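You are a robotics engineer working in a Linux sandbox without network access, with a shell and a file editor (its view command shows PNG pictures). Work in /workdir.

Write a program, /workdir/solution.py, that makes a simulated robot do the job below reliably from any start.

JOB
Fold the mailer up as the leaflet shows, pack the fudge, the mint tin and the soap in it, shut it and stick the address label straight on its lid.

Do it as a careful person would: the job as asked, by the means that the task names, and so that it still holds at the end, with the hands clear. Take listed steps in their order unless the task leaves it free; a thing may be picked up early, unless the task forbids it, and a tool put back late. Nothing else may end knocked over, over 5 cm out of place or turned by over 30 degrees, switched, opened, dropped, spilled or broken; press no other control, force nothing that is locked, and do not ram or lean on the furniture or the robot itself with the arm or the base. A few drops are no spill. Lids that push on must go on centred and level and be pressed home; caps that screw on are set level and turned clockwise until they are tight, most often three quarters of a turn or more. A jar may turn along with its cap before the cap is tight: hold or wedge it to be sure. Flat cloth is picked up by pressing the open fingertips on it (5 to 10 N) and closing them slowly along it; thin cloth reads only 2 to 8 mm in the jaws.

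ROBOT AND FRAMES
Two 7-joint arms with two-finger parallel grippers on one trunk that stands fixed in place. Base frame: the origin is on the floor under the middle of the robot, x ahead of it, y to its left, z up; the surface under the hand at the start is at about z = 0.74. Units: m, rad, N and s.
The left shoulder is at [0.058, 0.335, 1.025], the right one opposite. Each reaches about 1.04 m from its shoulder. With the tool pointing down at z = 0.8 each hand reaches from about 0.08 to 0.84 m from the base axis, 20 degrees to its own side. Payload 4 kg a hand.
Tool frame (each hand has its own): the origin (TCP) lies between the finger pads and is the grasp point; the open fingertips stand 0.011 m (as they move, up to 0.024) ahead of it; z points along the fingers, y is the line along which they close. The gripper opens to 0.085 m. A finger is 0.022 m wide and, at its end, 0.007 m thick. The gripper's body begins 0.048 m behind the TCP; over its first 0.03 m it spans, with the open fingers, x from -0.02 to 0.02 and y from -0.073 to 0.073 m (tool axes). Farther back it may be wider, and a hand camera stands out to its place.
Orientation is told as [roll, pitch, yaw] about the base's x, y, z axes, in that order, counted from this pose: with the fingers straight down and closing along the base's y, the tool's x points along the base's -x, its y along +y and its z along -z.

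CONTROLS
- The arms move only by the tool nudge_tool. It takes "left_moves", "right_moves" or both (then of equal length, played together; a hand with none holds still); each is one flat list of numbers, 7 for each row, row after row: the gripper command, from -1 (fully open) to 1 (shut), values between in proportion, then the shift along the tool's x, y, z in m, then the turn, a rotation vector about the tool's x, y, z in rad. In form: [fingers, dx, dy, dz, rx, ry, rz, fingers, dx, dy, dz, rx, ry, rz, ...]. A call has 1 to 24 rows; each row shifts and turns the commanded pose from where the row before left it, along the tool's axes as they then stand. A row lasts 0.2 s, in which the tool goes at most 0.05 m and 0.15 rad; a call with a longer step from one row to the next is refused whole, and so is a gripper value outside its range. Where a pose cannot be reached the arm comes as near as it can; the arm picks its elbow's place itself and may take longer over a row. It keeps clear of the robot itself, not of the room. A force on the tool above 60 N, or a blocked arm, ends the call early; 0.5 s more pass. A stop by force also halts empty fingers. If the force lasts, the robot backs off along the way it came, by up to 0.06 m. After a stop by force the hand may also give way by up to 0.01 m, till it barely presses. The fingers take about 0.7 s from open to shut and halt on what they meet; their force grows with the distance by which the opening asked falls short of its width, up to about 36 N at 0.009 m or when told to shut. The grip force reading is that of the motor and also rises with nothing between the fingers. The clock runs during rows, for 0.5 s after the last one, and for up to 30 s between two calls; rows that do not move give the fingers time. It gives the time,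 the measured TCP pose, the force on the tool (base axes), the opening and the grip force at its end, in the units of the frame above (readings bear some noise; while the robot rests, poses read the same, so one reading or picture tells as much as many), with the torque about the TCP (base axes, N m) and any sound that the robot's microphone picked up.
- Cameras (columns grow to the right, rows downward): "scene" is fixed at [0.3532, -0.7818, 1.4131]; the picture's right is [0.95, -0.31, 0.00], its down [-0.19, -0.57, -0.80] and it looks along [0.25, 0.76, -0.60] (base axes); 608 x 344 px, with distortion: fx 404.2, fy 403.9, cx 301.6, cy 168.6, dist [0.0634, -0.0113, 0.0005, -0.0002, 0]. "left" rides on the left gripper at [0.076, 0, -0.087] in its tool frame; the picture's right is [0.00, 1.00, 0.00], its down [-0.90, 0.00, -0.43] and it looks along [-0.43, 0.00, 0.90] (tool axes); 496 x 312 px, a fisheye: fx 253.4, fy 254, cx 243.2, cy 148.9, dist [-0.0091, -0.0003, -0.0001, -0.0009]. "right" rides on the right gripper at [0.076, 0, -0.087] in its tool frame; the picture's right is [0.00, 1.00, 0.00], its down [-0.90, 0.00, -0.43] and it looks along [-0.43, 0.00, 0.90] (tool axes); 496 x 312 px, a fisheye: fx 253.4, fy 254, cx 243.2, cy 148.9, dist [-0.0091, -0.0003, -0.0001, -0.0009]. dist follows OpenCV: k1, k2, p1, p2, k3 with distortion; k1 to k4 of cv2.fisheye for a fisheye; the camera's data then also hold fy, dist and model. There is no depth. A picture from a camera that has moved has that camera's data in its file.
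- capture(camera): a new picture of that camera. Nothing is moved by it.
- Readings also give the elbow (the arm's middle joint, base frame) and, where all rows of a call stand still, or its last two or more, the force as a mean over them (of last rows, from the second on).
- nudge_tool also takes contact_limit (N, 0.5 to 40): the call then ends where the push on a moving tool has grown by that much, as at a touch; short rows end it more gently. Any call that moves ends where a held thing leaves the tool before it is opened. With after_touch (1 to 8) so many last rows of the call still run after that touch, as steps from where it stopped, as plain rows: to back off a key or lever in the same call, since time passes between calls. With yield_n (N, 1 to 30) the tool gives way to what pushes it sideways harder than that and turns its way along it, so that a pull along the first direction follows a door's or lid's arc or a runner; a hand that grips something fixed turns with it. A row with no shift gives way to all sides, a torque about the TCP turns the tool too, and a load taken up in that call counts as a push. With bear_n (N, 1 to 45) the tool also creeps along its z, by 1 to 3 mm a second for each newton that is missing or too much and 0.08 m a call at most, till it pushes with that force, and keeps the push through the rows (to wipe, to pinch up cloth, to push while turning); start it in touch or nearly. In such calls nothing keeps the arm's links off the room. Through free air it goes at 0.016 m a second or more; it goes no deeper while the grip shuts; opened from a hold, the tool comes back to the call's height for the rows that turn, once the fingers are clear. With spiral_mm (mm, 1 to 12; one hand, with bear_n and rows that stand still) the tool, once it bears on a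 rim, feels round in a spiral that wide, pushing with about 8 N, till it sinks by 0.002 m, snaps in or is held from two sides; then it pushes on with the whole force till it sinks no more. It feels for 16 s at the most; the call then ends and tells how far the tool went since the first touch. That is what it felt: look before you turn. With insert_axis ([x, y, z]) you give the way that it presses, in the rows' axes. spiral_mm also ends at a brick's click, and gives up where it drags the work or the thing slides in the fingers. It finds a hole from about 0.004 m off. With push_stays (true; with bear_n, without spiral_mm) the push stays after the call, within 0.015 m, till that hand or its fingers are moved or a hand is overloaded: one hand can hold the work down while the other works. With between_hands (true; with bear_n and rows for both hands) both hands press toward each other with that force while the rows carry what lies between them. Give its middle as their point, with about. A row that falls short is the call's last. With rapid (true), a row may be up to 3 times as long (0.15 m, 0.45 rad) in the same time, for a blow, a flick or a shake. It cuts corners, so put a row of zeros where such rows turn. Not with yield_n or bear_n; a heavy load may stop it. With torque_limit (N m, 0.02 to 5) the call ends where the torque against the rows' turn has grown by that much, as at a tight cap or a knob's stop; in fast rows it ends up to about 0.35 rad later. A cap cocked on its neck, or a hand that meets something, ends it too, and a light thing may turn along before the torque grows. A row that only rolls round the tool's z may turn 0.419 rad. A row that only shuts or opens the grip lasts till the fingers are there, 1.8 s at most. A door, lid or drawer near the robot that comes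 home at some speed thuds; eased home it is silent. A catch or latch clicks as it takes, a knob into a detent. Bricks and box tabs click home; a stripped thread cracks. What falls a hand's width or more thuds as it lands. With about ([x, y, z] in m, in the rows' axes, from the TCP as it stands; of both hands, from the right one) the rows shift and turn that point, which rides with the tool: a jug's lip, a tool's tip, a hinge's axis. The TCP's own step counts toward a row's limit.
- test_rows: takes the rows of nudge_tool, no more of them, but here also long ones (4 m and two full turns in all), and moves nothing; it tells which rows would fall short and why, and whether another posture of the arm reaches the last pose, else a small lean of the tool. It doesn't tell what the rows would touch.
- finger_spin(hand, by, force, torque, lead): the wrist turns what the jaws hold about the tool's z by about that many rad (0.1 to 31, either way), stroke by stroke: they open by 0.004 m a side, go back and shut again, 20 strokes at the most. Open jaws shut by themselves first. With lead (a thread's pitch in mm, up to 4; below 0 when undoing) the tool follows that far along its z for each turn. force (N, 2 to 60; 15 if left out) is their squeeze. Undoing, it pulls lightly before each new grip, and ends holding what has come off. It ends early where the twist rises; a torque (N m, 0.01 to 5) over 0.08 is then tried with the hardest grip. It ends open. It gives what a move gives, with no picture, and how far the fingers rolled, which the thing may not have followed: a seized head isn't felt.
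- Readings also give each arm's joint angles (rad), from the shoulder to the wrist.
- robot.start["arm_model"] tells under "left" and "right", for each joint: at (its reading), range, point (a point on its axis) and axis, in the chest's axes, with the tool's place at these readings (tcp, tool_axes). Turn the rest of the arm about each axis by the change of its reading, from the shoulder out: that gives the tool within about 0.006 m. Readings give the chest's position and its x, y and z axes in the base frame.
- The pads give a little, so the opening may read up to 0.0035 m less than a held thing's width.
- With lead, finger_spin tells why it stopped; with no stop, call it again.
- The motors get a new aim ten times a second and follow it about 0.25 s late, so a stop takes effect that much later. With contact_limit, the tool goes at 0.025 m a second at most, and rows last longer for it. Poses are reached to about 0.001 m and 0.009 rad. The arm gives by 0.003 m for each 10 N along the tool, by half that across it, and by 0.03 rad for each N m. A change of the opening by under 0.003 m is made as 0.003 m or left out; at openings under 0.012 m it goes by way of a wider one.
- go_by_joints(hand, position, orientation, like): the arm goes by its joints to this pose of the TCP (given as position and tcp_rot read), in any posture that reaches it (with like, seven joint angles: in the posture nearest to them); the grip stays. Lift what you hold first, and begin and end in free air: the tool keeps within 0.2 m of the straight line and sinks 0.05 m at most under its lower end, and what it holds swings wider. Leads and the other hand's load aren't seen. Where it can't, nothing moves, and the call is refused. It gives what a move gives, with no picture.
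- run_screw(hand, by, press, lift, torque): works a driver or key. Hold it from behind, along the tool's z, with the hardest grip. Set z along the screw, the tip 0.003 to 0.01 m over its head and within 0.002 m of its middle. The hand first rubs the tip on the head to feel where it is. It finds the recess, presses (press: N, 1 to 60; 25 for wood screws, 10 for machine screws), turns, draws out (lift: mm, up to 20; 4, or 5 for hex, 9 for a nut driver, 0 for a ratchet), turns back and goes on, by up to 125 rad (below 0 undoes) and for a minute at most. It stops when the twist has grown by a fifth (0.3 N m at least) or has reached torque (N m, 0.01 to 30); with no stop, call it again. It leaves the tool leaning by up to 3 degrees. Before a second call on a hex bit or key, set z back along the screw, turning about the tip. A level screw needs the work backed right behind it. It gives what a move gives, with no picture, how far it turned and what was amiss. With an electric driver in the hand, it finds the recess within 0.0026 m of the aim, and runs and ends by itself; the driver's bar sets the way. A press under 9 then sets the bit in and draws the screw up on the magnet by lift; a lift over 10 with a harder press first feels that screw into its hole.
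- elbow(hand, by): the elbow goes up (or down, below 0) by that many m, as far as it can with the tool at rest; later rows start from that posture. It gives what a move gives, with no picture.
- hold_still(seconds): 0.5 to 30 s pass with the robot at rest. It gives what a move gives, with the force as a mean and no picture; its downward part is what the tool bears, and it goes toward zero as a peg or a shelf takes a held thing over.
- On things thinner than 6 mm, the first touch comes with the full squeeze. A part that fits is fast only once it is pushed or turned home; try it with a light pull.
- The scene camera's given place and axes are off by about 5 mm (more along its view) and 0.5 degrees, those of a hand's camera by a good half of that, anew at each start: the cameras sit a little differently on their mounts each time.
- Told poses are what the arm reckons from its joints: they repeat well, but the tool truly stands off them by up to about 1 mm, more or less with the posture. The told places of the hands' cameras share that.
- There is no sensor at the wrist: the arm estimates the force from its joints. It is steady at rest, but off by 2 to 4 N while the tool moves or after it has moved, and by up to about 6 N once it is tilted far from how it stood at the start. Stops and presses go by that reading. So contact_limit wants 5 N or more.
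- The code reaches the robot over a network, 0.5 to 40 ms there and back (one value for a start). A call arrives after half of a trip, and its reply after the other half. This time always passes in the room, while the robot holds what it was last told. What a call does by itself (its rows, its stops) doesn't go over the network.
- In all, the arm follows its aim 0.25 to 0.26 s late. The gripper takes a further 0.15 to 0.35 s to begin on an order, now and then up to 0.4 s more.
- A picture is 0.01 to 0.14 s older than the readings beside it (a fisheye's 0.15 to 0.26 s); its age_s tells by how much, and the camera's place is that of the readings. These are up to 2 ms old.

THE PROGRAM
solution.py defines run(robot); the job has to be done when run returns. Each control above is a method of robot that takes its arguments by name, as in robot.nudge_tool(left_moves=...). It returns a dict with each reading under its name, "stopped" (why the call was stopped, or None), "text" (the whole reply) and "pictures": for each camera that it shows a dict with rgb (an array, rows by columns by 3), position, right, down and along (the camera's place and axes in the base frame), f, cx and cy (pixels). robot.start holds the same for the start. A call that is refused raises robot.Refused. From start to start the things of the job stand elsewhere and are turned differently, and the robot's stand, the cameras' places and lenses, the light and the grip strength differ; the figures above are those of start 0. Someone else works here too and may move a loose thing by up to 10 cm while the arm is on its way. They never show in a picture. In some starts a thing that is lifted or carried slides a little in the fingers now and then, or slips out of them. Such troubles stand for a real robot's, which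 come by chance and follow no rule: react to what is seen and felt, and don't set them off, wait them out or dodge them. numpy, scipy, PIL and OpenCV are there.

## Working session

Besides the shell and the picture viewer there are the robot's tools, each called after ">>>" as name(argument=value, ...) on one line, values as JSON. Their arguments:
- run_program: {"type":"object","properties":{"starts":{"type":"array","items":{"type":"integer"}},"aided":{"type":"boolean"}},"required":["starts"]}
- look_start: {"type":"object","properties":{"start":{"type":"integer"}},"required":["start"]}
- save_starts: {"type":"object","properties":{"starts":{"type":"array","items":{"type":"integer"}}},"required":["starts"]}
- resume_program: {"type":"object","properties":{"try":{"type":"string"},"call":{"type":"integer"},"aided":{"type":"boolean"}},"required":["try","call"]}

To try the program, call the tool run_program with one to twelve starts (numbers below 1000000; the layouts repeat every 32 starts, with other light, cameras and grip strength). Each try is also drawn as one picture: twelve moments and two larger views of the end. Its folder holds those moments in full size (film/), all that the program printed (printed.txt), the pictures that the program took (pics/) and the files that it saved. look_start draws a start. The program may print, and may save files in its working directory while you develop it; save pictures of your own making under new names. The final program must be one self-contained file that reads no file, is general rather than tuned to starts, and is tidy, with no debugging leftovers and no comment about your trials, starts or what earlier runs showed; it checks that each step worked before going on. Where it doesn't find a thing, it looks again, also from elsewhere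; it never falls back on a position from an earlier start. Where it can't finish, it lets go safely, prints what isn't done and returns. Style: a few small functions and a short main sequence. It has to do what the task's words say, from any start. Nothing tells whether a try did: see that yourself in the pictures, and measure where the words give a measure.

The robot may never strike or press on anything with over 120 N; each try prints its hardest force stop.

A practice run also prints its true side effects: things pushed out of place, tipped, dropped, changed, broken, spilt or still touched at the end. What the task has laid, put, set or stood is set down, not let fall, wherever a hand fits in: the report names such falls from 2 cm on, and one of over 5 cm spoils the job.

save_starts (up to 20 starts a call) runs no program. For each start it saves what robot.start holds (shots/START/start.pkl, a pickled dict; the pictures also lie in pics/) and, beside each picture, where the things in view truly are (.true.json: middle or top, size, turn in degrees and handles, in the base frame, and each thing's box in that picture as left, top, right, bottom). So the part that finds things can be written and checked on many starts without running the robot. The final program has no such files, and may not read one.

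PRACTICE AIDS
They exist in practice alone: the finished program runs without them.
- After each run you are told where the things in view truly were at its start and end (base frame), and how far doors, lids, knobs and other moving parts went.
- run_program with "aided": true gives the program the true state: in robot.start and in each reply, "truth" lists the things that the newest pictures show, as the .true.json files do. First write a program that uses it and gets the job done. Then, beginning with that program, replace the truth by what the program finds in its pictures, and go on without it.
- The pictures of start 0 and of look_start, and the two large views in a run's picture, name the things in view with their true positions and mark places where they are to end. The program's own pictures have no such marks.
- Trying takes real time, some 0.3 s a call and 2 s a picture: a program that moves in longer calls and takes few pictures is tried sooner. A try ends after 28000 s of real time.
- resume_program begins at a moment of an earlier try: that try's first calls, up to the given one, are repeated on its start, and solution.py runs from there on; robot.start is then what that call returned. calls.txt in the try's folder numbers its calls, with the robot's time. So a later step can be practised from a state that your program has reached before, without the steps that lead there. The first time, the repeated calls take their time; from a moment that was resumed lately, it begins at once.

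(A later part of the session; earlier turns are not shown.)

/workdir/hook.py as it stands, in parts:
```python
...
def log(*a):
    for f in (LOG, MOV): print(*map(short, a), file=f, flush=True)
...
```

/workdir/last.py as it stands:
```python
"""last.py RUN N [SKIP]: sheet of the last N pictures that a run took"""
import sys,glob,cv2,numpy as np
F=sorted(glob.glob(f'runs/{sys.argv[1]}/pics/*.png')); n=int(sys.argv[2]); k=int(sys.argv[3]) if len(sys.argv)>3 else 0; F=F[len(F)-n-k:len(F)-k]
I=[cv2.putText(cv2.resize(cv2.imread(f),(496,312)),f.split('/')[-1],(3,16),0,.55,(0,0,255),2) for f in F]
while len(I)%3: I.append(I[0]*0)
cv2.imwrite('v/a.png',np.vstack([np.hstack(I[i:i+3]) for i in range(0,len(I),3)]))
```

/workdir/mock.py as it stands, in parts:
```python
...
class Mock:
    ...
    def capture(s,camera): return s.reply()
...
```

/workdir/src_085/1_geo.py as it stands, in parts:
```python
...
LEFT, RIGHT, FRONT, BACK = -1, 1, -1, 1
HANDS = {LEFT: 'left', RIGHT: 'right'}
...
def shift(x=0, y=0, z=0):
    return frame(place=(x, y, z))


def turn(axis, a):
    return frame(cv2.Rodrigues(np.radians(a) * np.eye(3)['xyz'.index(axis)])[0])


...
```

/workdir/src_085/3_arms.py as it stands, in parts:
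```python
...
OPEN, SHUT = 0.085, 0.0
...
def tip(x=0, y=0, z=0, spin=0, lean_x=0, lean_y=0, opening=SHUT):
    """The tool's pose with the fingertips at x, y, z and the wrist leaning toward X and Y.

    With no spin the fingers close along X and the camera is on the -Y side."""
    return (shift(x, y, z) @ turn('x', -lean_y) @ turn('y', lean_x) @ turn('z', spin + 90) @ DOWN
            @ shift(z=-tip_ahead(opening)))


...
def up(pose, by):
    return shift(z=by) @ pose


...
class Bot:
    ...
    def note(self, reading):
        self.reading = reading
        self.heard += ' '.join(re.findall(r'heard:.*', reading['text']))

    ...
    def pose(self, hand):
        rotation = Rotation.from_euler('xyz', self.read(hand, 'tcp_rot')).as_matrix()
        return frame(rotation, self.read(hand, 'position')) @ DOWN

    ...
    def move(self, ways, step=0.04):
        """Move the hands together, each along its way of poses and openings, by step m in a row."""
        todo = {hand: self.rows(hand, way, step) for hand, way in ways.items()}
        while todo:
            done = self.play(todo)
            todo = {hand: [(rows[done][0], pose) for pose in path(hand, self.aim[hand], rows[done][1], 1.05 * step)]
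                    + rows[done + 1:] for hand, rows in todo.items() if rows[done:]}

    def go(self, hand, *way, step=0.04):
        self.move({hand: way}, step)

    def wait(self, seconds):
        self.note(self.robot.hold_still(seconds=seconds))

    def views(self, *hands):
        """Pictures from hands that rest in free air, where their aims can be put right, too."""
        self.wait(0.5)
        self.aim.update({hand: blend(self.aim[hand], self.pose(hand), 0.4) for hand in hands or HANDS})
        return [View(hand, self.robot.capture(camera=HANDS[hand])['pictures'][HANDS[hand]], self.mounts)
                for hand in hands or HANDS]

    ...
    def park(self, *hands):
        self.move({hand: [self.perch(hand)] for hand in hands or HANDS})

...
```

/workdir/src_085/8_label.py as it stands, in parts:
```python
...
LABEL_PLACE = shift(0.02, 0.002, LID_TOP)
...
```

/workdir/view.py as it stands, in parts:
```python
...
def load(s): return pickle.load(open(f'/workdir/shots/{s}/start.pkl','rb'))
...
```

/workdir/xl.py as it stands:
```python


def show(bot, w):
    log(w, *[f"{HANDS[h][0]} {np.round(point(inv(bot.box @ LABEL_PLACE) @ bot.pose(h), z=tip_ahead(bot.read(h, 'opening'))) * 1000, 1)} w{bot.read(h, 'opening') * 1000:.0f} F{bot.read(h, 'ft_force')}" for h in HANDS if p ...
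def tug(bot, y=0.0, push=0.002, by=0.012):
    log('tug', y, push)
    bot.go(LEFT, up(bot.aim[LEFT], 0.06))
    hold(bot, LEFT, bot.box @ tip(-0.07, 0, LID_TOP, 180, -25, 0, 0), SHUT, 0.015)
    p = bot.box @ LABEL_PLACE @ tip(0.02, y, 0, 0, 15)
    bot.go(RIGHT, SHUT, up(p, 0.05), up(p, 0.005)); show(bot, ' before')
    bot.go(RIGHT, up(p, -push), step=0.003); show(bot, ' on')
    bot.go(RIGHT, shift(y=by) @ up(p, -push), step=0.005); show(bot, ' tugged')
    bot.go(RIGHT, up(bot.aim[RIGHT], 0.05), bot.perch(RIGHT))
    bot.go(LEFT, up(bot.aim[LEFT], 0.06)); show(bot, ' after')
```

>>> resume_program(try="085_start409", call=547, aided=true)

```text
start 409: the program ran to its end; ended at 1014 s after 23 calls; force stops 0; side effects: none; picture: runs/092_start409/film.png
truly, at the start (base frame, m): mailer middle [0.53, 0.167, 0.741], turned -140.0 degrees; fudge middle [0.514, 0.49, 0.748], turned -5.0 degrees; mailer inside top [0.532, 0.164, 0.743], turned -140.0 degrees; mint tin middle [0.672, 0.433, 0.748], turned -62.0 degrees; soap middle [0.423, 0.365, 0.748], turned -6.0 degrees; address label middle [0.577, -0.295, 0.816], turned -80.0 degrees; mailer right inner wall middle [0.37, 0.033, 0.741], turned to 0.0 degrees (shut 90.0, open 0.0); mailer right wall top middle [0.399, 0.057, 0.741], turned to -0.0 degrees (shut 90.0, open 0.0); mailer right outer wall middle [0.428, 0.081, 0.741], turned to -0.0 degrees (shut 90.0, open 0.0); mailer right back ear middle [0.496, 0.018, 0.741], turned to 0.0 degrees (shut 90.0, open 0.0); mailer right front ear middle [0.377, 0.159, 0.741], turned to -0.0 degrees (shut 90.0, open 0.0); mailer right lid wing middle [0.563, -0.048, 0.741], turned to 0.0 degrees (shut 90.0, open 0.0); mailer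 back wall middle [0.59, 0.095, 0.741], turned to -0.0 degrees (shut 90.0, open 0.0); mailer front wall middle [0.469, 0.238, 0.741], turned to 0.0 degrees (shut 90.0, open 0.0); mailer left front ear middle [0.563, 0.315, 0.741], turned to -0.0 degrees (shut 90.0, open 0.0); mailer lid middle [0.649, 0.025, 0.741], turned to -0.0 degrees (shut 90.0, open 0.0)
truly, at the end (base frame, m): address label middle [0.532, 0.002, 0.81], turned -90.0 degrees
truly, parts that move: mailer right inner wall turns from 90 (shut) to 0 (open) degrees: 0 at the start, 0 to 88.4 on the way, 88.4 at the end; mailer right wall top turns from 90 (shut) to 0 (open) degrees: -0 at the start, -0 to 91 on the way, 91 at the end; mailer right outer wall turns from 90 (shut) to 0 (open) degrees: -0 at the start, -0 to 89.6 on the way, 89.6 at the end; mailer right back ear turns from 90 (shut) to 0 (open) degrees: 0 at the start, 0 to 0 on the way, 0 at the end; mailer right front ear turns from 90 (shut) to 0 (open) degrees: -0 at the start, -0 to -0 on the way, -0 at the end; mailer right lid wing turns from 90 (shut) to 0 (open) degrees: 0 at the start, 0 to 93.5 on the way, 93.5 at the end; mailer back wall turns from 90 (shut) to 0 (open) degrees: -0 at the start, -0 to 90.8 on the way, 90.8 at the end; mailer front wall turns from 90 (shut) to 0 (open) degrees: 0 at the start, 0 to 89.4 on the way, 89.4 at the end
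```

```bash
cd /workdir && cat runs/092_start409/log.txt
```

```text
tug 0 0.002
   >> 1 tug:1233 stopped in row 2 (left hand): the held thing left the tool; the commanded pose is now the measured one
 before l [-90.   -1.5  -1.9] w0 F[-7.6, 4.6, 24.0] r [19.4  0.2  6.1] w0 F[2.1, 0.3, 0.0] [([0.532, 0.002, 0.81], -90.0, 2, [0.807, 0.812])]
 on l [-90.   -1.5  -1.9] w0 F[-7.5, 4.6, 23.9] r [19.3 -0.2 -0.9] w0 F[1.3, -0.9, 0.4] [([0.532, 0.002, 0.81], -90.0, 2, [0.807, 0.812])]
 tugged l [-90.   -1.5  -1.9] w0 F[-7.5, 4.6, 23.7] r [ 7.7  0.2 -0.3] w0 F[2.7, -0.9, -0.7] [([0.532, 0.002, 0.81], -90.0, 2, [0.807, 0.812])]
 after l [-90.3  -1.6  45.1] w0 F[-0.3, 1.6, -0.5] [([0.532, 0.002, 0.81], -90.0, 2, [0.808, 0.812])]
tug 0 0.005
 before l [-90.   -2.1  -1.9] w0 F[-5.8, 4.6, 23.1] r [18.6 -0.2  6.2] w0 F[0.0, -0.7, 1.3] [([0.532, 0.002, 0.81], -90.0, 2, [0.807, 0.812])]
 on l [-90.   -1.9  -1.9] w0 F[-5.6, 4.5, 22.8] r [19.5  0.9 -1.4] w0 F[-0.3, -0.5, 5.8] [([0.532, 0.002, 0.81], -90.0, 2, [0.807, 0.812])]
 tugged l [-90.   -1.9  -1.9] w0 F[-5.5, 4.6, 22.8] r [29.4 -0.  -0.9] w0 F[1.1, 2.8, 4.3] [([0.532, 0.002, 0.81], -90.0, 2, [0.807, 0.812])]
 after l [-89.8  -2.   45.9] w0 F[1.4, 1.0, -1.1] [([0.532, 0.002, 0.81], -90.0, 2, [0.808, 0.812])]
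== one call 19 t1005
== end call 23 t1014
real 67.37
```

```bash
cd /workdir && cat > x1.py <<'E'
def STEPS():
    def one(bot):
        bot.mailer = dict(x=0.534, y=0.022, yaw=-91)
        bot.opening = {LEFT: 0.04, RIGHT: 0.012}
        bot.aim[LEFT] = up(bot.pose(LEFT), -0.0095)
        bot.go(RIGHT, OPEN, bot.box @ tip(0.12, -0.02, 0.13, 0, 60)); bot.views(RIGHT)
        for dz in (0.006, 0.003, 0.002, 0.002, 0.002, 0.003, 0.004, 0.006, 0.01):
            bot.go(LEFT, up(bot.aim[LEFT], dz), step=0.003); bot.views(RIGHT); show(bot, 'up')
    return [one]
def withdraw(bot): pass
E
./mk2 xl.py x1.py
```

```text
1320 lines
```

>>> resume_program(try="085_start409", call=552, aided=true)

```text
start 409: the program ran to its end; ended at 1004 s after 30 calls; force stops 0; side effects: post label is still touched; picture: runs/093_start409/film.png
truly, at the start (base frame, m): mailer middle [0.53, 0.167, 0.741], turned -140.0 degrees; fudge middle [0.514, 0.49, 0.748], turned -5.0 degrees; mailer inside top [0.532, 0.164, 0.743], turned -140.0 degrees; mint tin middle [0.672, 0.433, 0.748], turned -62.0 degrees; soap middle [0.423, 0.365, 0.748], turned -6.0 degrees; address label middle [0.577, -0.295, 0.816], turned -80.0 degrees; mailer right inner wall middle [0.37, 0.033, 0.741], turned to 0.0 degrees (shut 90.0, open 0.0); mailer right wall top middle [0.399, 0.057, 0.741], turned to -0.0 degrees (shut 90.0, open 0.0); mailer right outer wall middle [0.428, 0.081, 0.741], turned to -0.0 degrees (shut 90.0, open 0.0); mailer right back ear middle [0.496, 0.018, 0.741], turned to 0.0 degrees (shut 90.0, open 0.0); mailer right front ear middle [0.377, 0.159, 0.741], turned to -0.0 degrees (shut 90.0, open 0.0); mailer right lid wing middle [0.563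, -0.048, 0.741], turned to 0.0 degrees (shut 90.0, open 0.0); mailer back wall middle [0.59, 0.095, 0.741], turned to -0.0 degrees (shut 90.0, open 0.0); mailer front wall middle [0.469, 0.238, 0.741], turned to 0.0 degrees (shut 90.0, open 0.0); mailer left front ear middle [0.563, 0.315, 0.741], turned to -0.0 degrees (shut 90.0, open 0.0); mailer lid middle [0.649, 0.025, 0.741], turned to -0.0 degrees (shut 90.0, open 0.0)
truly, at the end (base frame, m): address label middle [0.531, 0.001, 0.826], turned -88.0 degrees; mailer lid middle [0.535, 0.022, 0.808], turned to 91.3 degrees (shut 90.0, open 0.0); mailer right wall top middle [0.532, -0.073, 0.81], turned to 91.0 degrees (shut 90.0, open 0.0); mailer tuck flap middle [0.478, 0.023, 0.775], turned to 88.3 degrees (shut 90.0, open 0.0); mailer front wall middle [0.475, 0.023, 0.776], turned to 89.4 degrees (shut 90.0, open 0.0); mailer right lid wing middle [0.534, -0.064, 0.783], turned to 93.5 degrees (shut 90.0, open 0.0); mailer right inner wall middle [0.533, -0.07, 0.776], turned to 88.4 degrees (shut 90.0, open 0.0); mailer right outer wall middle [0.532, -0.077, 0.776], turned to 89.6 degrees (shut 90.0, open 0.0); mailer back wall middle [0.593, 0.021, 0.776], turned to 90.8 degrees (shut 90.0, open 0.0); mailer left wall top middle [0.536, 0.117, 0.811], turned to 83.5 degrees (shut 90.0, open 0.0); mailer left lid wing middle [0.538, 0.109, 0.783], turned to 89.2 degrees (shut 90.0, open 0.0); mailer left inner wall middle [0.536, 0.113, 0.777], turned to 95.9 degrees (shut 90.0, open 0.0); mailer left outer wall middle [0.536, 0.12, 0.776], turned to 89.6 degrees (shut 90.0, open 0.0); label feeder middle [0.61, -0.289, 0.777], turned -80.0 degrees
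truly, parts that move: mailer right inner wall turns from 90 (shut) to 0 (open) degrees: 0 at the start, 0 to 88.4 on the way, 88.4 at the end; mailer right wall top turns from 90 (shut) to 0 (open) degrees: -0 at the start, -0 to 91 on the way, 91 at the end; mailer right outer wall turns from 90 (shut) to 0 (open) degrees: -0 at the start, -0 to 89.6 on the way, 89.6 at the end; mailer right back ear turns from 90 (shut) to 0 (open) degrees: 0 at the start, 0 to 0 on the way, 0 at the end; mailer right front ear turns from 90 (shut) to 0 (open) degrees: -0 at the start, -0 to -0 on the way, -0 at the end; mailer right lid wing turns from 90 (shut) to 0 (open) degrees: 0 at the start, 0 to 93.5 on the way, 93.5 at the end; mailer back wall turns from 90 (shut) to 0 (open) degrees: -0 at the start, -0 to 90.8 on the way, 90.8 at the end; mailer front wall turns from 90 (shut) to 0 (open) degrees: 0 at the start, 0 to 89.4 on the way, 89.4 at the end
```

```bash
cd /workdir && cat runs/093_start409/log.txt; python3 last.py 093_start409 9
```

```text
up l [  1.3 -38.2  -2.1] w40 F[-2.8, 0.8, 6.9] r [111.8 -22.6  64.9] w85 F[3.1, -0.8, -1.2] [([0.532, 0.002, 0.81], -90.0, 2, [0.808, 0.812])]
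up l [  1.3 -38.4  -2. ] w40 F[-1.2, -1.1, 1.8] r [111.8 -22.5  64.8] w85 F[3.0, -0.8, -1.2] [([0.532, 0.002, 0.81], -90.0, 2, [0.808, 0.812])]
up l [  0.5 -38.3  -1.2] w40 F[-0.7, 1.5, -1.0] r [111.8 -22.5  64.8] w85 F[3.1, -0.8, -1.2] [([0.532, 0.003, 0.81], -90.0, 2, [0.808, 0.812])]
up l [  0.5 -38.1   0.5] w40 F[-0.2, 1.5, -0.3] r [111.8 -22.4  64.8] w85 F[3.1, -0.8, -1.2] [([0.532, 0.002, 0.81], -90.0, 2, [0.808, 0.812])]
up l [  0.5 -38.3   2.6] w40 F[0.6, 1.7, -0.1] r [111.8 -22.5  64.8] w85 F[3.0, -0.8, -1.2] [([0.532, 0.002, 0.811], -90.0, 1, [0.81, 0.812])]
up l [  0.6 -38.3   5.8] w40 F[0.6, 1.3, -0.1] r [111.8 -22.4  64.8] w85 F[3.0, -0.9, -1.2] [([0.532, 0.002, 0.812], -90.0, 5, [0.807, 0.818])]
up l [  0.6 -38.4   9.6] w40 F[-0.5, 0.4, 0.8] r [111.8 -22.4  64.8] w85 F[3.0, -0.8, -1.2] [([0.531, 0.002, 0.814], -89.0, 9, [0.804, 0.825])]
up l [  0.6 -38.3  15.8] w40 F[-0.2, 0.5, -0.1] r [111.8 -22.4  64.8] w85 F[3.0, -0.8, -1.1] [([0.531, 0.002, 0.819], -89.0, 14, [0.803, 0.834])]
up l [  0.8 -38.4  25.6] w40 F[-0.2, 0.2, -1.2] r [111.8 -22.4  64.8] w85 F[3.0, -0.8, -1.1] [([0.531, 0.001, 0.826], -88.0, 22, [0.801, 0.85])]
== one call 30 t1004
== end call 30 t1004
real 52.06
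```

View /workdir/v/a.png

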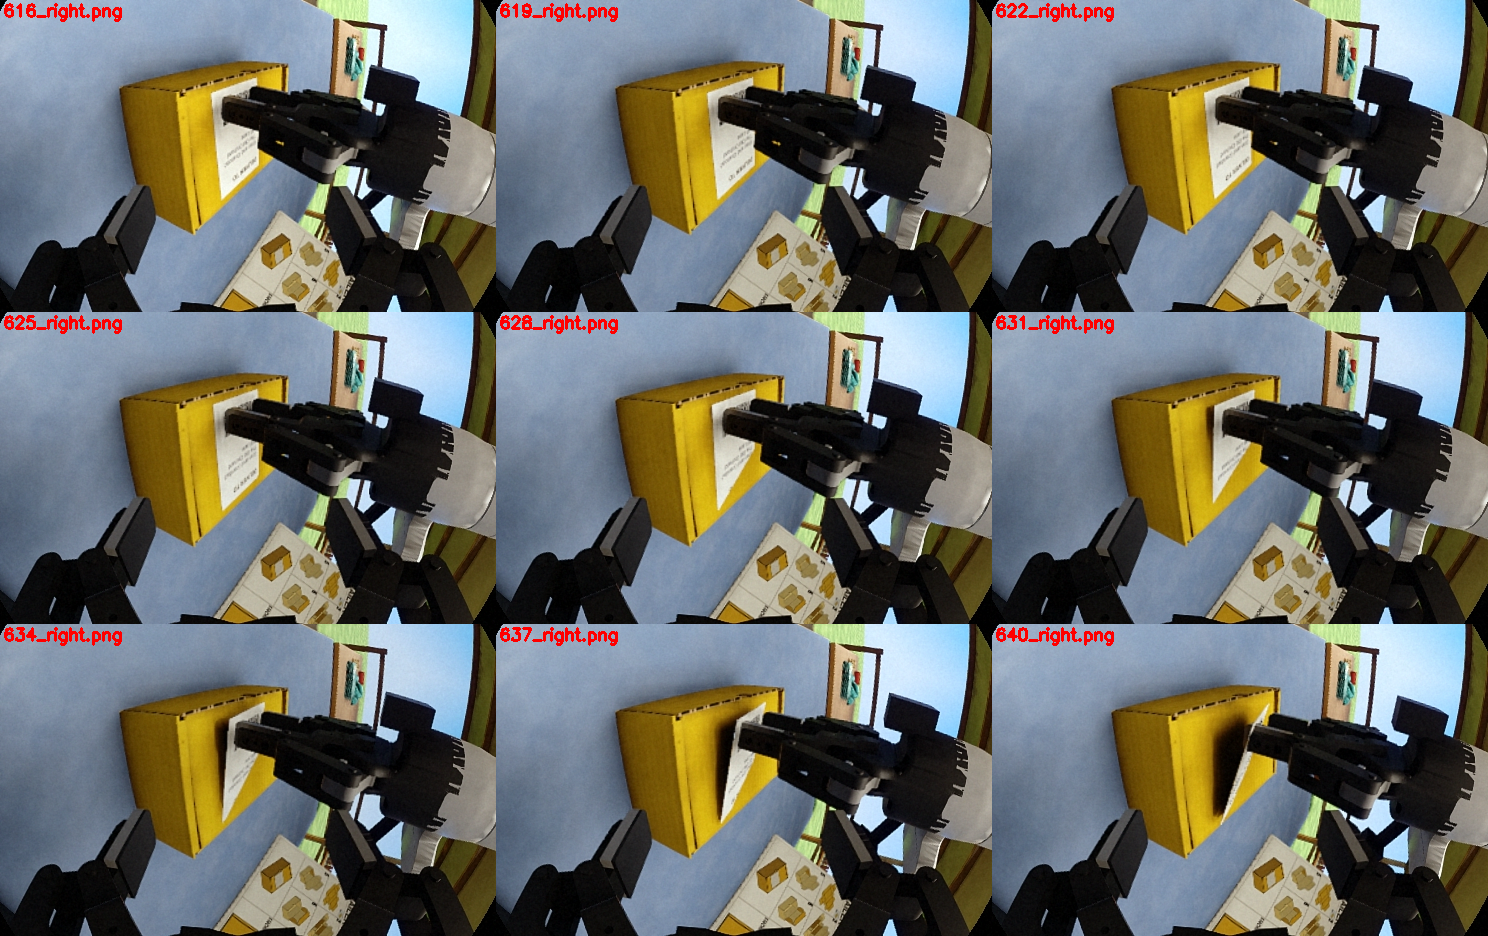

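```bash
cd /workdir && cat >> xl.py <<'E'
def tip_over(bot, angle=90):
    box = bot.box
    def at(h, a, x): return box @ shift(0, 0.06, 0.003 * (a > 0)) @ turn('x', -a) @ shift(0, -0.06) @ shift(h * x, 0, 0.04) @ turn('x', 45) @ tip(0, 0, 0, 90 if h == LEFT else -90, h * 62, opening=0.05)
    bot.go(LEFT, up(bot.aim[LEFT], 0.03)); bot.park()
    bot.move({h: [0.05, up(at(h, 0, 0.13), 0.08), at(h, 0, 0.115)] for h in HANDS})
    bot.move({h: [at(h, 0, 0.095)] for h in HANDS}, step=0.005); show(bot, 'squeezed')
    bot.move({h: [at(h, a, 0.095) for a in range(5, angle + 1, 5)] for h in HANDS}); show(bot, 'tipped')
    bot.move({h: [at(h, angle, 0.14), up(at(h, angle, 0.2), 0.1)] for h in HANDS}); show(bot, 'let go')
    bot.wait(10); show(bot, 'later'); bot.views()
E
cat > x1.py <<'E'
def STEPS():
    return [tip_over]
def withdraw(bot): pass
E
./mk2 resume=084_start313:562 xl.py x1.py
```

```text
1322 lines
```

>>> resume_program(try="084_start313", call=562, aided=true)

```text
start 313: the program ran to its end; ended at 1030 s after 11 calls; force stops 0; side effects: none; picture: runs/094_start313/film.png
truly, at the start (base frame, m): mailer middle [0.53, 0.167, 0.741], turned -140.0 degrees; fudge middle [0.514, 0.49, 0.748], turned -5.0 degrees; mailer inside top [0.532, 0.164, 0.743], turned -140.0 degrees; mint tin middle [0.672, 0.433, 0.748], turned -62.0 degrees; soap middle [0.423, 0.365, 0.748], turned -6.0 degrees; address label middle [0.577, -0.295, 0.816], turned -80.0 degrees; mailer right inner wall middle [0.37, 0.033, 0.741], turned to 0.0 degrees (shut 90.0, open 0.0); mailer right wall top middle [0.399, 0.057, 0.741], turned to -0.0 degrees (shut 90.0, open 0.0); mailer right outer wall middle [0.428, 0.081, 0.741], turned to -0.0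 degrees (shut 90.0, open 0.0); mailer right back ear middle [0.496, 0.018, 0.741], turned to 0.0 degrees (shut 90.0, open 0.0); mailer right front ear middle [0.377, 0.159, 0.741], turned to -0.0 degrees (shut 90.0, open 0.0); mailer right lid wing middle [0.563, -0.048, 0.741], turned to 0.0 degrees (shut 90.0, open 0.0); mailer back wall middle [0.59, 0.095, 0.741], turned to -0.0 degrees (shut 90.0, open 0.0); mailer left front ear middle [0.563, 0.315, 0.741], turned to -0.0 degrees (shut 90.0, open 0.0); mailer front wall middle [0.469, 0.238, 0.741], turned to 0.0 degrees (shut 90.0, open 0.0); mailer lid middle [0.649, 0.025, 0.741], turned to -0.0 degrees (shut 90.0, open 0.0)
truly, at the end (base frame, m): mailer middle [0.599, 0.026, 0.8], turned -90.0 degrees; mailer inside top [0.6, 0.026, 0.796], turned -90.0 degrees; address label middle [0.684, 0.003, 0.74], turned -91.0 degrees; mailer left outer wall middle [0.634, 0.124, 0.801], turned to 89.6 degrees (shut 90.0, open 0.0); mailer left wall top middle [0.669, 0.12, 0.801], turned to 85.4 degrees (shut 90.0, open 0.0); mailer right outer wall middle [0.633, -0.073, 0.801], turned to 89.6 degrees (shut 90.0, open 0.0); mailer right wall top middle [0.668, -0.07, 0.801], turned to 90.5 degrees (shut 90.0, open 0.0); label feeder middle [0.609, -0.308, 0.777], turned -85.0 degrees; mailer right lid wing middle [0.642, -0.061, 0.799], turned to 91.9 degrees (shut 90.0, open 0.0); mailer front wall middle [0.633, 0.025, 0.86], turned to 89.4 degrees (shut 90.0, open 0.0); mailer tuck flap middle [0.636, 0.025, 0.857], turned to 89.6 degrees (shut 90.0, open 0.0); mailer lid middle [0.668, 0.025, 0.799], turned to 90.0 degrees (shut 90.0, open 0.0); mailer leaflet middle [0.989, 0.106, 0.873], turned -84.0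 degrees
truly, parts that move: mailer right inner wall turns from 90 (shut) to 0 (open) degrees: 0 at the start, 0 to 154.6 on the way, 88.9 at the end; mailer right wall top turns from 90 (shut) to 0 (open) degrees: -0 at the start, -0 to 94 on the way, 90.5 at the end; mailer right outer wall turns from 90 (shut) to 0 (open) degrees: -0 at the start, -0 to 90.5 on the way, 89.6 at the end; mailer right back ear turns from 90 (shut) to 0 (open) degrees: 0 at the start, -5.5 to 151.4 on the way, 89.5 at the end; mailer right front ear turns from 90 (shut) to 0 (open) degrees: -0 at the start, -6.2 to 157.8 on the way, 89.6 at the end; mailer right lid wing turns from 90 (shut) to 0 (open) degrees: 0 at the start, 0 to 156.6 on the way, 91.9 at the end; mailer back wall turns from 90 (shut) to 0 (open) degrees: -0 at the start, -0 to 143.7 on the way, 90.3 at the end; mailer left front ear turns from 90 (shut) to 0 (open) degrees: -0 at the start, -18.3 to 157.1 on the way, 89.6 at the end
```

```bash
cd /workdir && cat runs/094_start313/log.txt; python3 last.py 094_start313 2
```

```text
squeezed l [-124.3    1.5  -30.9] w51 F[1.1, 12.1, 0.7] r [ 83.5   1.2 -32.4] w51 F[0.2, -15.8, 1.8] [([0.536, 0.006, 0.81], -91.0, 2, [0.809, 0.812])]
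tipped l [-125.4  101.1   -9.7] w51 F[3.2, 14.3, -0.8] r [81.1 98.7 -2.9] w52 F[-12.2, -9.2, 16.0] [([0.684, 0.003, 0.74], -91.0, 0, [0.74, 0.74])]
   >> 568 tip_over:1248 stopped in row 3 (right hand): the held thing left the tool; the commanded pose is now the measured one
let go [([0.684, 0.003, 0.74], -91.0, 0, [0.74, 0.741])]
later [([0.684, 0.003, 0.74], -91.0, 0, [0.74, 0.741])]
== tip_over call 573 t1030
== end call 573 t1030
real 32.74
```

View /workdir/v/a.png

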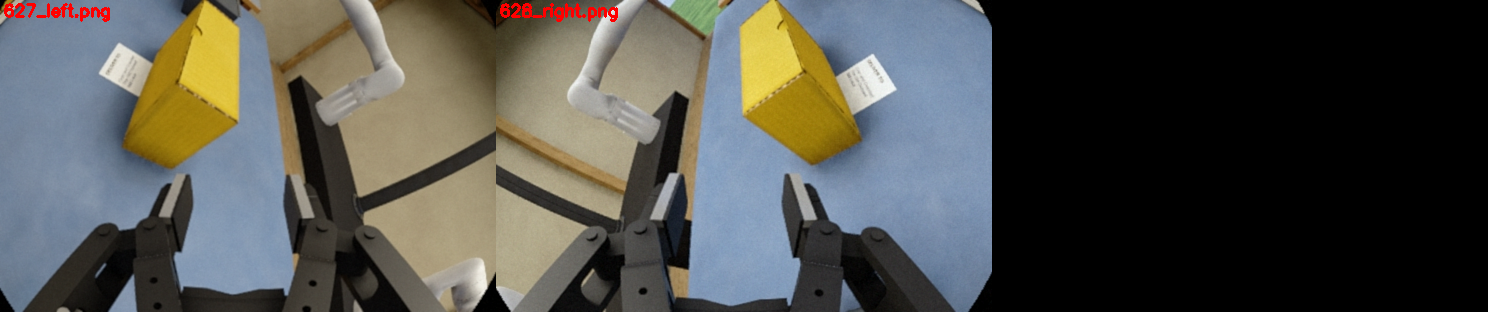

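```bash
cd /workdir; cat > x1.py <<'E'
def STEPS():
    def one(bot):
        P = lambda x, y, z, lx=0: bot.box @ LABEL_PLACE @ tip(x, y, z, 0, lx)
        bot.go(RIGHT, SHUT, P(0, 0, 0.1), P(0, 0, 0.01))
        for z in (-0.004, -0.01, -0.02, -0.026):
            bot.go(RIGHT, P(0, 0, z), step=0.003); bot.wait(3); show(bot, f'press {z}')
        bot.go(RIGHT, P(0, 0, 0.02))
        for x in (-0.028, 0, 0.028):
            for y in (-0.04, -0.02, 0, 0.02, 0.04):
                bot.go(RIGHT, P(x, y, 0.01), P(x, y, 0.004)); bot.go(RIGHT, P(x, y, -0.014), step=0.004); bot.wait(1); show(bot, f'{x} {y}'); bot.go(RIGHT, P(x, y, 0.015))
        bot.go(RIGHT, P(0, 0, 0.1))
    return [one, tip_over]
def withdraw(bot): pass
E
./mk2 resume=084_start313:562 xl.py x1.py
```

```text
1332 lines
```

>>> resume_program(try="084_start313", call=562, aided=true)

```text
start 313: the program ran to its end; ended at 1129 s after 82 calls; force stops 0; side effects: none; picture: runs/095_start313/film.png
truly, at the start (base frame, m): mailer middle [0.53, 0.167, 0.741], turned -140.0 degrees; fudge middle [0.514, 0.49, 0.748], turned -5.0 degrees; mailer inside top [0.532, 0.164, 0.743], turned -140.0 degrees; mint tin middle [0.672, 0.433, 0.748], turned -62.0 degrees; soap middle [0.423, 0.365, 0.748], turned -6.0 degrees; address label middle [0.577, -0.295, 0.816], turned -80.0 degrees; mailer right inner wall middle [0.37, 0.033, 0.741], turned to 0.0 degrees (shut 90.0, open 0.0); mailer right wall top middle [0.399, 0.057, 0.741], turned to -0.0 degrees (shut 90.0, open 0.0); mailer right outer wall middle [0.428, 0.081, 0.741], turned to -0.0 degrees (shut 90.0, open 0.0); mailer right back ear middle [0.496, 0.018, 0.741], turned to 0.0 degrees (shut 90.0, open 0.0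); mailer right front ear middle [0.377, 0.159, 0.741], turned to -0.0 degrees (shut 90.0, open 0.0); mailer right lid wing middle [0.563, -0.048, 0.741], turned to 0.0 degrees (shut 90.0, open 0.0); mailer back wall middle [0.59, 0.095, 0.741], turned to -0.0 degrees (shut 90.0, open 0.0); mailer left front ear middle [0.563, 0.315, 0.741], turned to -0.0 degrees (shut 90.0, open 0.0); mailer front wall middle [0.469, 0.238, 0.741], turned to 0.0 degrees (shut 90.0, open 0.0); mailer lid middle [0.649, 0.025, 0.741], turned to -0.0 degrees (shut 90.0, open 0.0)
truly, at the end (base frame, m): mailer middle [0.598, 0.025, 0.8], turned -90.0 degrees; mailer inside top [0.599, 0.025, 0.796], turned -90.0 degrees; address label middle [0.683, 0.003, 0.74], turned -92.0 degrees; mailer left outer wall middle [0.633, 0.124, 0.801], turned to 89.6 degrees (shut 90.0, open 0.0); mailer right outer wall middle [0.632, -0.073, 0.801], turned to 89.6 degrees (shut 90.0, open 0.0); mailer left wall top middle [0.668, 0.12, 0.801], turned to 85.3 degrees (shut 90.0, open 0.0); mailer right wall top middle [0.667, -0.07, 0.801], turned to 90.5 degrees (shut 90.0, open 0.0); mailer left lid wing middle [0.642, 0.112, 0.8], turned to 89.2 degrees (shut 90.0, open 0.0); mailer right lid wing middle [0.641, -0.061, 0.8], turned to 91.9 degrees (shut 90.0, open 0.0); label feeder middle [0.608, -0.308, 0.777], turned -84.0 degrees; mailer front wall middle [0.632, 0.025, 0.86], turned to 89.5 degrees (shut 90.0, open 0.0); mailer tuck flap middle [0.636, 0.025, 0.857], turned to 90.1 degrees (shut 90.0, open 0.0); mailer lid middle [0.667, 0.025, 0.799], turned to 89.5 degrees (shut 90.0, open 0.0); mailer leaflet middle [0.989, 0.106, 0.873], turned -84.0 degrees
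truly, parts that move: mailer right inner wall turns from 90 (shut) to 0 (open) degrees: 0 at the start, 0 to 88.9 on the way, 88.9 at the end; mailer right wall top turns from 90 (shut) to 0 (open) degrees: -0 at the start, -0 to 90.6 on the way, 90.5 at the end; mailer right outer wall turns from 90 (shut) to 0 (open) degrees: -0 at the start, -0 to 90.4 on the way, 89.6 at the end; mailer right back ear turns from 90 (shut) to 0 (open) degrees: 0 at the start, 0 to 0 on the way, 0 at the end; mailer right front ear turns from 90 (shut) to 0 (open) degrees: -0 at the start, -0 to -0 on the way, -0 at the end; mailer right lid wing turns from 90 (shut) to 0 (open) degrees: 0 at the start, 0 to 91.9 on the way, 91.9 at the end; mailer back wall turns from 90 (shut) to 0 (open) degrees: -0 at the start, -0 to -0 on the way, -0 at the end; mailer left front ear turns from 90 (shut) to 0 (open) degrees: -0 at the start, -0 to -0 on the way, -0 at the end
```

```bash
cd /workdir && cat runs/095_start313/log.txt | cut -c1-170; ls start0 start0/pics shots | head -30; ls v
```

```text
press -0.004 r [-0.2  0.4 -1.1] w0 F[-0.5, -0.3, 6.1] [([0.532, 0.005, 0.81], -91.0, 2, [0.808, 0.812])]
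press -0.01 r [-0.2  0.4 -1.9] w0 F[-2.8, -2.5, 15.8] [([0.532, 0.005, 0.81], -91.0, 2, [0.808, 0.812])]
press -0.02 r [-0.3  0.5 -2.1] w0 F[-6.9, -6.2, 30.5] [([0.532, 0.005, 0.81], -91.0, 2, [0.808, 0.812])]
press -0.026 r [-0.5  0.5 -2.2] w0 F[-8.7, -6.9, 39.5] [([0.532, 0.005, 0.81], -91.0, 2, [0.808, 0.812])]
-0.028 -0.04 r [-28.1 -39.7  -3.4] w0 F[-6.1, -4.9, 18.7] [([0.532, 0.005, 0.81], -91.0, 2, [0.808, 0.812])]
-0.028 -0.02 r [-28.3 -19.2  -2.5] w0 F[-5.2, -3.6, 19.0] [([0.532, 0.005, 0.81], -91.0, 2, [0.807, 0.812])]
-0.028 0 r [-27.9   1.1  -1.7] w0 F[-6.8, -4.1, 20.8] [([0.532, 0.005, 0.81], -91.0, 2, [0.808, 0.812])]
-0.028 0.02 r [-28.1  20.7  -1.2] w0 F[-6.0, -4.5, 22.4] [([0.532, 0.005, 0.81], -91.0, 2, [0.808, 0.812])]
-0.028 0.04 r [-28.5  41.5  -0. ] w0 F[-5.0, -1.8, 22.1] [([0.533, 0.005, 0.811], -91.0, 2, [0.808, 0.813])]
0 -0.04 r [ -0.  -39.8  -3.5] w0 F[-6.0, -3.7, 20.3] [([0.533, 0.005, 0.81], -91.0, 2, [0.807, 0.812])]
0 -0.02 r [ -0.3 -19.4  -2.4] w0 F[-5.0, -5.4, 20.8] [([0.533, 0.005, 0.81], -91.0, 2, [0.807, 0.812])]
0 0 r [-0.1  0.1 -1.8] w0 F[-6.0, -4.5, 23.0] [([0.533, 0.005, 0.81], -91.0, 2, [0.808, 0.812])]
0 0.02 r [-0.2 19.7 -1. ] w0 F[-5.8, -3.9, 23.9] [([0.533, 0.005, 0.81], -91.0, 2, [0.808, 0.812])]
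0 0.04 r [-0.1 41.6 -0.1] w0 F[-7.4, -3.3, 22.9] [([0.534, 0.006, 0.811], -91.0, 1, [0.809, 0.812])]
0.028 -0.04 r [ 27.9 -40.1  -3.5] w0 F[-5.1, -2.8, 20.8] [([0.533, 0.006, 0.81], -91.0, 2, [0.807, 0.812])]
0.028 -0.02 r [ 27.8 -18.9  -2.5] w0 F[-5.6, -5.0, 22.8] [([0.533, 0.006, 0.81], -91.0, 2, [0.807, 0.812])]
0.028 0 r [28.   0.7 -1.7] w0 F[-6.3, -4.4, 22.1] [([0.533, 0.006, 0.81], -91.0, 2, [0.808, 0.812])]
0.028 0.02 r [28.1 20.6 -1.1] w0 F[-7.7, -5.8, 21.0] [([0.533, 0.006, 0.81], -91.0, 2, [0.808, 0.812])]
0.028 0.04 r [27.9 41.4 -0.1] w0 F[-6.8, -3.2, 21.9] [([0.534, 0.006, 0.81], -91.0, 2, [0.808, 0.812])]
== one call 633 t1100
squeezed l [-123.8    2.1  -31.4] w51 F[0.5, 14.0, 1.7] r [ 83.9   1.7 -32.3] w51 F[1.1, -16.5, 1.7] [([0.537, 0.007, 0.81], -91.0, 2, [0.808, 0.812])]
tipped l [-125.   100.8   -9.4] w51 F[3.8, 10.3, -2.6] r [81.6 98.7 -2.7] w52 F[-13.5, -11.6, 16.8] [([0.683, 0.003, 0.74], -92.0, 0, [0.74, 0.74])]
   >> 639 tip_over:1248 stopped in row 3 (right hand): the held thing left the tool; the commanded pose is now the measured one
let go [([0.683, 0.003, 0.74], -92.0, 0, [0.74, 0.741])]
later [([0.683, 0.003, 0.74], -92.0, 0, [0.74, 0.741])]
== tip_over call 644 t1129
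== end call 644 t1129
real 223.7
shots:
0
1
10
11
12
13
14
15
16
17
18
19
2
20
200
201
202
203
204
205
206
207
208
209
21
210
211
212
213
a.png
b.png
c.png
cal.pkl
map0.png
map1.png
```

```bash
cd /workdir && cat >> xl.py <<'E'
def tip_slow(bot, angles=range(10, 81, 10), pics=True):
    box = bot.box
    def at(h, a, x): return box @ shift(0, 0.06, 0.001 * (a > 0)) @ turn('x', -a) @ shift(0, -0.06) @ shift(h * x, 0, 0.04) @ turn('x', 45) @ tip(0, 0, 0, 90 if h == LEFT else -90, h * 62, opening=0.05)
    bot.go(LEFT, up(bot.aim[LEFT], 0.03)); bot.park()
    bot.move({h: [0.05, up(at(h, 0, 0.13), 0.08), at(h, 0, 0.115)] for h in HANDS})
    bot.move({h: [at(h, 0, 0.095)] for h in HANDS}, step=0.005)
    for a in angles:
        bot.move({h: [at(h, b, 0.095) for b in (a - 5, a)] for h in HANDS})
        if pics: bot.note(bot.robot.capture(camera='scene'))
        log(a, [(t['name'], t['centre'], t.get('tilt'), t.get('foot_top_z')) for t in bot.reading.get('truth', []) if t['name'] in ('address label', 'mailer', 'mailer lid')])
    bot.move({h: [at(h, b, 0.095) for b in range(a, -1, -5)] for h in HANDS})
    bot.move({h: [at(h, 0, 0.14), up(at(h, 0, 0.2), 0.1)] for h in HANDS}); show(bot, 'let go'); bot.views()
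E
cat > x1.py <<'E'
def STEPS():
    return [tip_slow]
def withdraw(bot): pass
E
./mk2 resume=084_start313:562 xl.py x1.py
```

```text
1334 lines
```

>>> resume_program(try="084_start313", call=562, aided=true)

```text
start 313: the program ran to its end; ended at 1028 s after 27 calls; force stops 0; side effects: none; picture: runs/096_start313/film.png
truly, at the start (base frame, m): mailer middle [0.53, 0.167, 0.741], turned -140.0 degrees; fudge middle [0.514, 0.49, 0.748], turned -5.0 degrees; mailer inside top [0.532, 0.164, 0.743], turned -140.0 degrees; mint tin middle [0.672, 0.433, 0.748], turned -62.0 degrees; soap middle [0.423, 0.365, 0.748], turned -6.0 degrees; address label middle [0.577, -0.295, 0.816], turned -80.0 degrees; mailer right inner wall middle [0.37, 0.033, 0.741], turned to 0.0 degrees (shut 90.0, open 0.0); mailer right wall top middle [0.399, 0.057, 0.741], turned to -0.0 degrees (shut 90.0, open 0.0); mailer right outer wall middle [0.428, 0.081, 0.741], turned to -0.0 degrees (shut 90.0, open 0.0); mailer right back ear middle [0.496, 0.018, 0.741], turned to 0.0 degrees (shut 90.0, open 0.0); mailer right front ear middle [0.377, 0.159, 0.741], turned to -0.0 degrees (shut 90.0, open 0.0); mailer right lid wing middle [0.563, -0.048, 0.741], turned to 0.0 degrees (shut 90.0, open 0.0); mailer back wall middle [0.59, 0.095, 0.741], turned to -0.0 degrees (shut 90.0, open 0.0); mailer left front ear middle [0.563, 0.315, 0.741], turned to -0.0 degrees (shut 90.0, open 0.0); mailer front wall middle [0.469, 0.238, 0.741], turned to 0.0 degrees (shut 90.0, open 0.0); mailer lid middle [0.649, 0.025, 0.741], turned to -0.0 degrees (shut 90.0, open 0.0)
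truly, at the end (base frame, m): address label middle [0.664, 0.002, 0.74], turned -91.0 degrees; mailer left wall top middle [0.535, 0.121, 0.811], turned to 85.4 degrees (shut 90.0, open 0.0); mailer right wall top middle [0.53, -0.07, 0.81], turned to 90.5 degrees (shut 90.0, open 0.0); mailer left outer wall middle [0.535, 0.124, 0.776], turned to 89.6 degrees (shut 90.0, open 0.0); mailer right outer wall middle [0.53, -0.073, 0.776], turned to 89.6 degrees (shut 90.0, open 0.0); mailer left lid wing middle [0.536, 0.113, 0.783], turned to 89.2 degrees (shut 90.0, open 0.0); mailer left inner wall middle [0.535, 0.117, 0.777], turned to 94.0 degrees (shut 90.0, open 0.0); mailer right lid wing middle [0.532, -0.061, 0.783], turned to 91.9 degrees (shut 90.0, open 0.0); mailer right inner wall middle [0.531, -0.066, 0.776], turned to 88.9 degrees (shut 90.0, open 0.0); label feeder middle [0.61, -0.289, 0.777], turned -80.0 degrees; mailer lid middle [0.534, 0.026, 0.809], turned to 91.0 degrees (shut 90.0, open 0.0); mailer tuck flap middle [0.477, 0.027, 0.777], turned to 88.5 degrees (shut 90.0, open 0.0); mailer front wall middle [0.473, 0.027, 0.776], turned to 89.4 degrees (shut 90.0, open 0.0)
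truly, parts that move: mailer right inner wall turns from 90 (shut) to 0 (open) degrees: 0 at the start, 0 to 88.9 on the way, 88.9 at the end; mailer right wall top turns from 90 (shut) to 0 (open) degrees: -0 at the start, -0 to 90.6 on the way, 90.5 at the end; mailer right outer wall turns from 90 (shut) to 0 (open) degrees: -0 at the start, -0 to 90.4 on the way, 89.6 at the end; mailer right back ear turns from 90 (shut) to 0 (open) degrees: 0 at the start, 0 to 0 on the way, 0 at the end; mailer right front ear turns from 90 (shut) to 0 (open) degrees: -0 at the start, -0 to -0 on the way, -0 at the end; mailer right lid wing turns from 90 (shut) to 0 (open) degrees: 0 at the start, 0 to 91.9 on the way, 91.9 at the end; mailer back wall turns from 90 (shut) to 0 (open) degrees: -0 at the start, -0 to -0 on the way, -0 at the end; mailer left front ear turns from 90 (shut) to 0 (open) degrees: -0 at the start, -0 to -0 on the way, -0 at the end
```

```bash
cd /workdir && cat runs/096_start313/log.txt | cut -c1-230; python3 - <<'E'
import cv2,glob,numpy as np
F=sorted(glob.glob('runs/096_start313/pics/*scene.png'))[-8:]
I=[cv2.resize(cv2.imread(f)[90:210,210:360],None,fx=2.6,fy=2.6,interpolation=cv2.INTER_CUBIC) for f in F]
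cv2.imwrite('v/a.png',np.vstack([np.hstack(I[:4]),np.hstack(I[4:])]))
E
```

```text
10 [('address label', [0.549, 0.005, 0.82], 8, [0.813, 0.828]), ('mailer lid', [0.552, 0.025, 0.818], None, None)]
20 [('address label', [0.563, 0.004, 0.827], 18, [0.811, 0.843]), ('mailer lid', [0.566, 0.024, 0.825], None, None)]
30 [('address label', [0.659, 0.002, 0.775], 46, [0.738, 0.811]), ('mailer lid', [0.581, 0.024, 0.829], None, None)]
40 [('address label', [0.664, 0.002, 0.74], 0, [0.74, 0.74]), ('mailer lid', [0.596, 0.024, 0.83], None, None)]
50 [('address label', [0.664, 0.002, 0.74], 0, [0.74, 0.74]), ('mailer lid', [0.612, 0.023, 0.829], None, None)]
60 [('address label', [0.664, 0.002, 0.74], 0, [0.74, 0.74]), ('mailer lid', [0.627, 0.023, 0.824], None, None)]
70 [('address label', [0.664, 0.002, 0.74], 0, [0.74, 0.74]), ('mailer lid', [0.642, 0.023, 0.818], None, None)]
80 [('mailer', [0.588, 0.024, 0.8], 81, [0.741, 0.858]), ('address label', [0.664, 0.002, 0.74], 0, [0.74, 0.74]), ('mailer lid', [0.655, 0.023, 0.809], None, None)]
   >> 583 tip_slow:1260 stopped in row 16 (left hand): the held thing left the tool; the commanded pose is now the measured one
   >> 585 tip_slow:1261 stopped in row 3 (left hand): the held thing left the tool; the commanded pose is now the measured one
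let go l [-219.9   -1.7   69.1] w50 F[0.9, -1.9, 1.5] r [180.6  -2.4  69.5] w50 F[1.0, -0.4, 0.5] [([0.664, 0.002, 0.74], -91.0, 0, [0.74, 0.74])]
== tip_slow call 589 t1028
== end call 589 t1028
real 49.9
```

View /workdir/v/a.png

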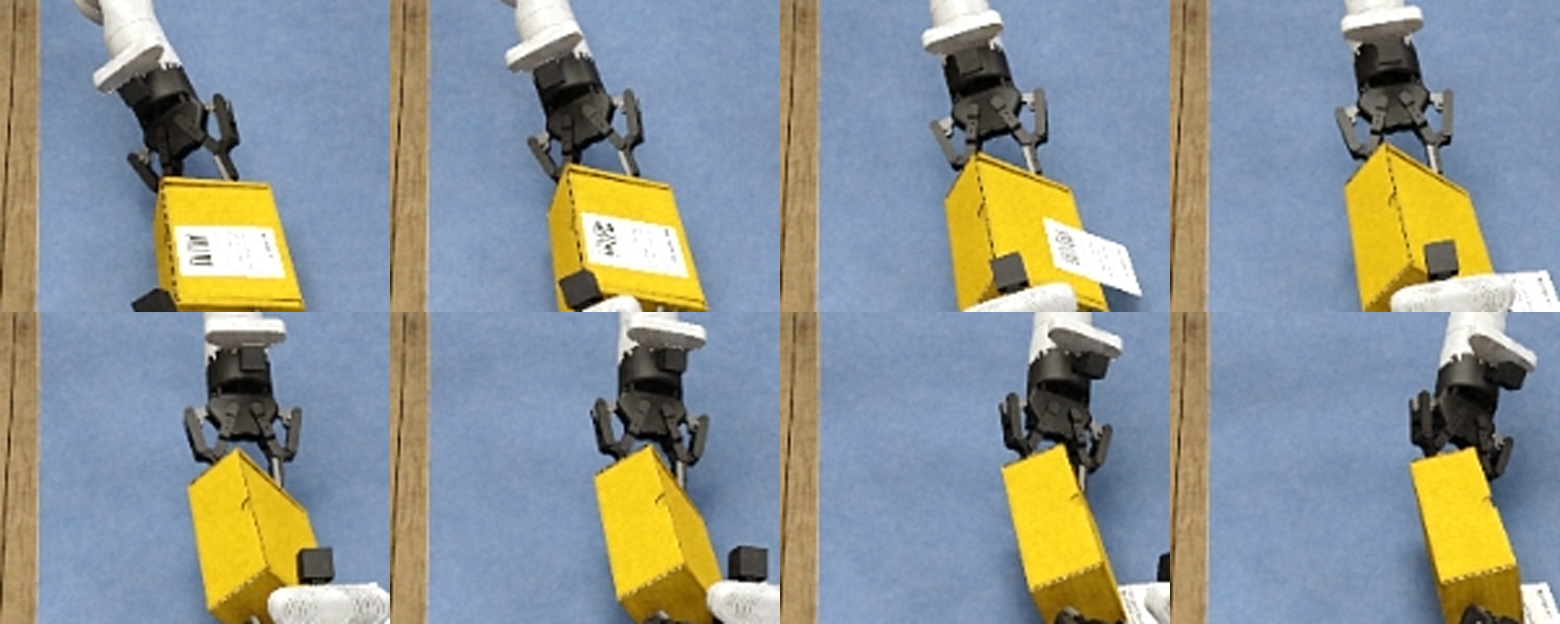

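```bash
cd /workdir; ls runs | head -12; grep -l -i leaflet runs/0[0-2]*/solution.py | head; cat start0/pics/000_scene.true.json 2>/dev/null | head -5; ls shots/0 shots/0/* | head -20; python3 - <<'E'
import json,glob
for f in glob.glob('/workdir/shots/0/**/*scene.true.json',recursive=True):
    d=json.load(open(f))
    for t in (d if isinstance(d,list) else d.get('things',d)):
        if 'label' in t['name'] or 'leaflet' in t['name'] or t['name'] in('mailer lid','mailer inside'): print(t)
E
```

```text
004_start2
005_start2
006_start2
007_start2
008_start2
008_start34
009_start15
009_start28
009_start30
009_start31
009_start4
010_start15
shots/0/start.pkl

shots/0:
pics
start.pkl

shots/0/pics:
000_left.json
000_left.png
000_left.true.json
000_right.json
000_right.png
000_right.true.json
000_scene.json
000_scene.png
000_scene.true.json
{'name': 'mailer inside', 'top': [0.627, -0.036, 0.743], 'size': [0.152, 0.091], 'yaw': 138.0}
{'name': 'address label', 'centre': [0.684, -0.423, 0.816], 'size': [0.076, 0.1, 0.0], 'yaw': -108.0, 'tilt': 0, 'foot_top_z': [0.815, 0.816], 'box': [389, 274, 457, 312]}
{'name': 'mailer lid', 'centre': [0.504, -0.17, 0.741], 'moves': 'turns', 'axis': [-0.74, 0.68, 0.0], 'pivot': [0.543, -0.127, 0.741], 'now': -0.0, 'shut_open': [90.0, 0.0], 'box': [238, 216, 331, 275]}
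```

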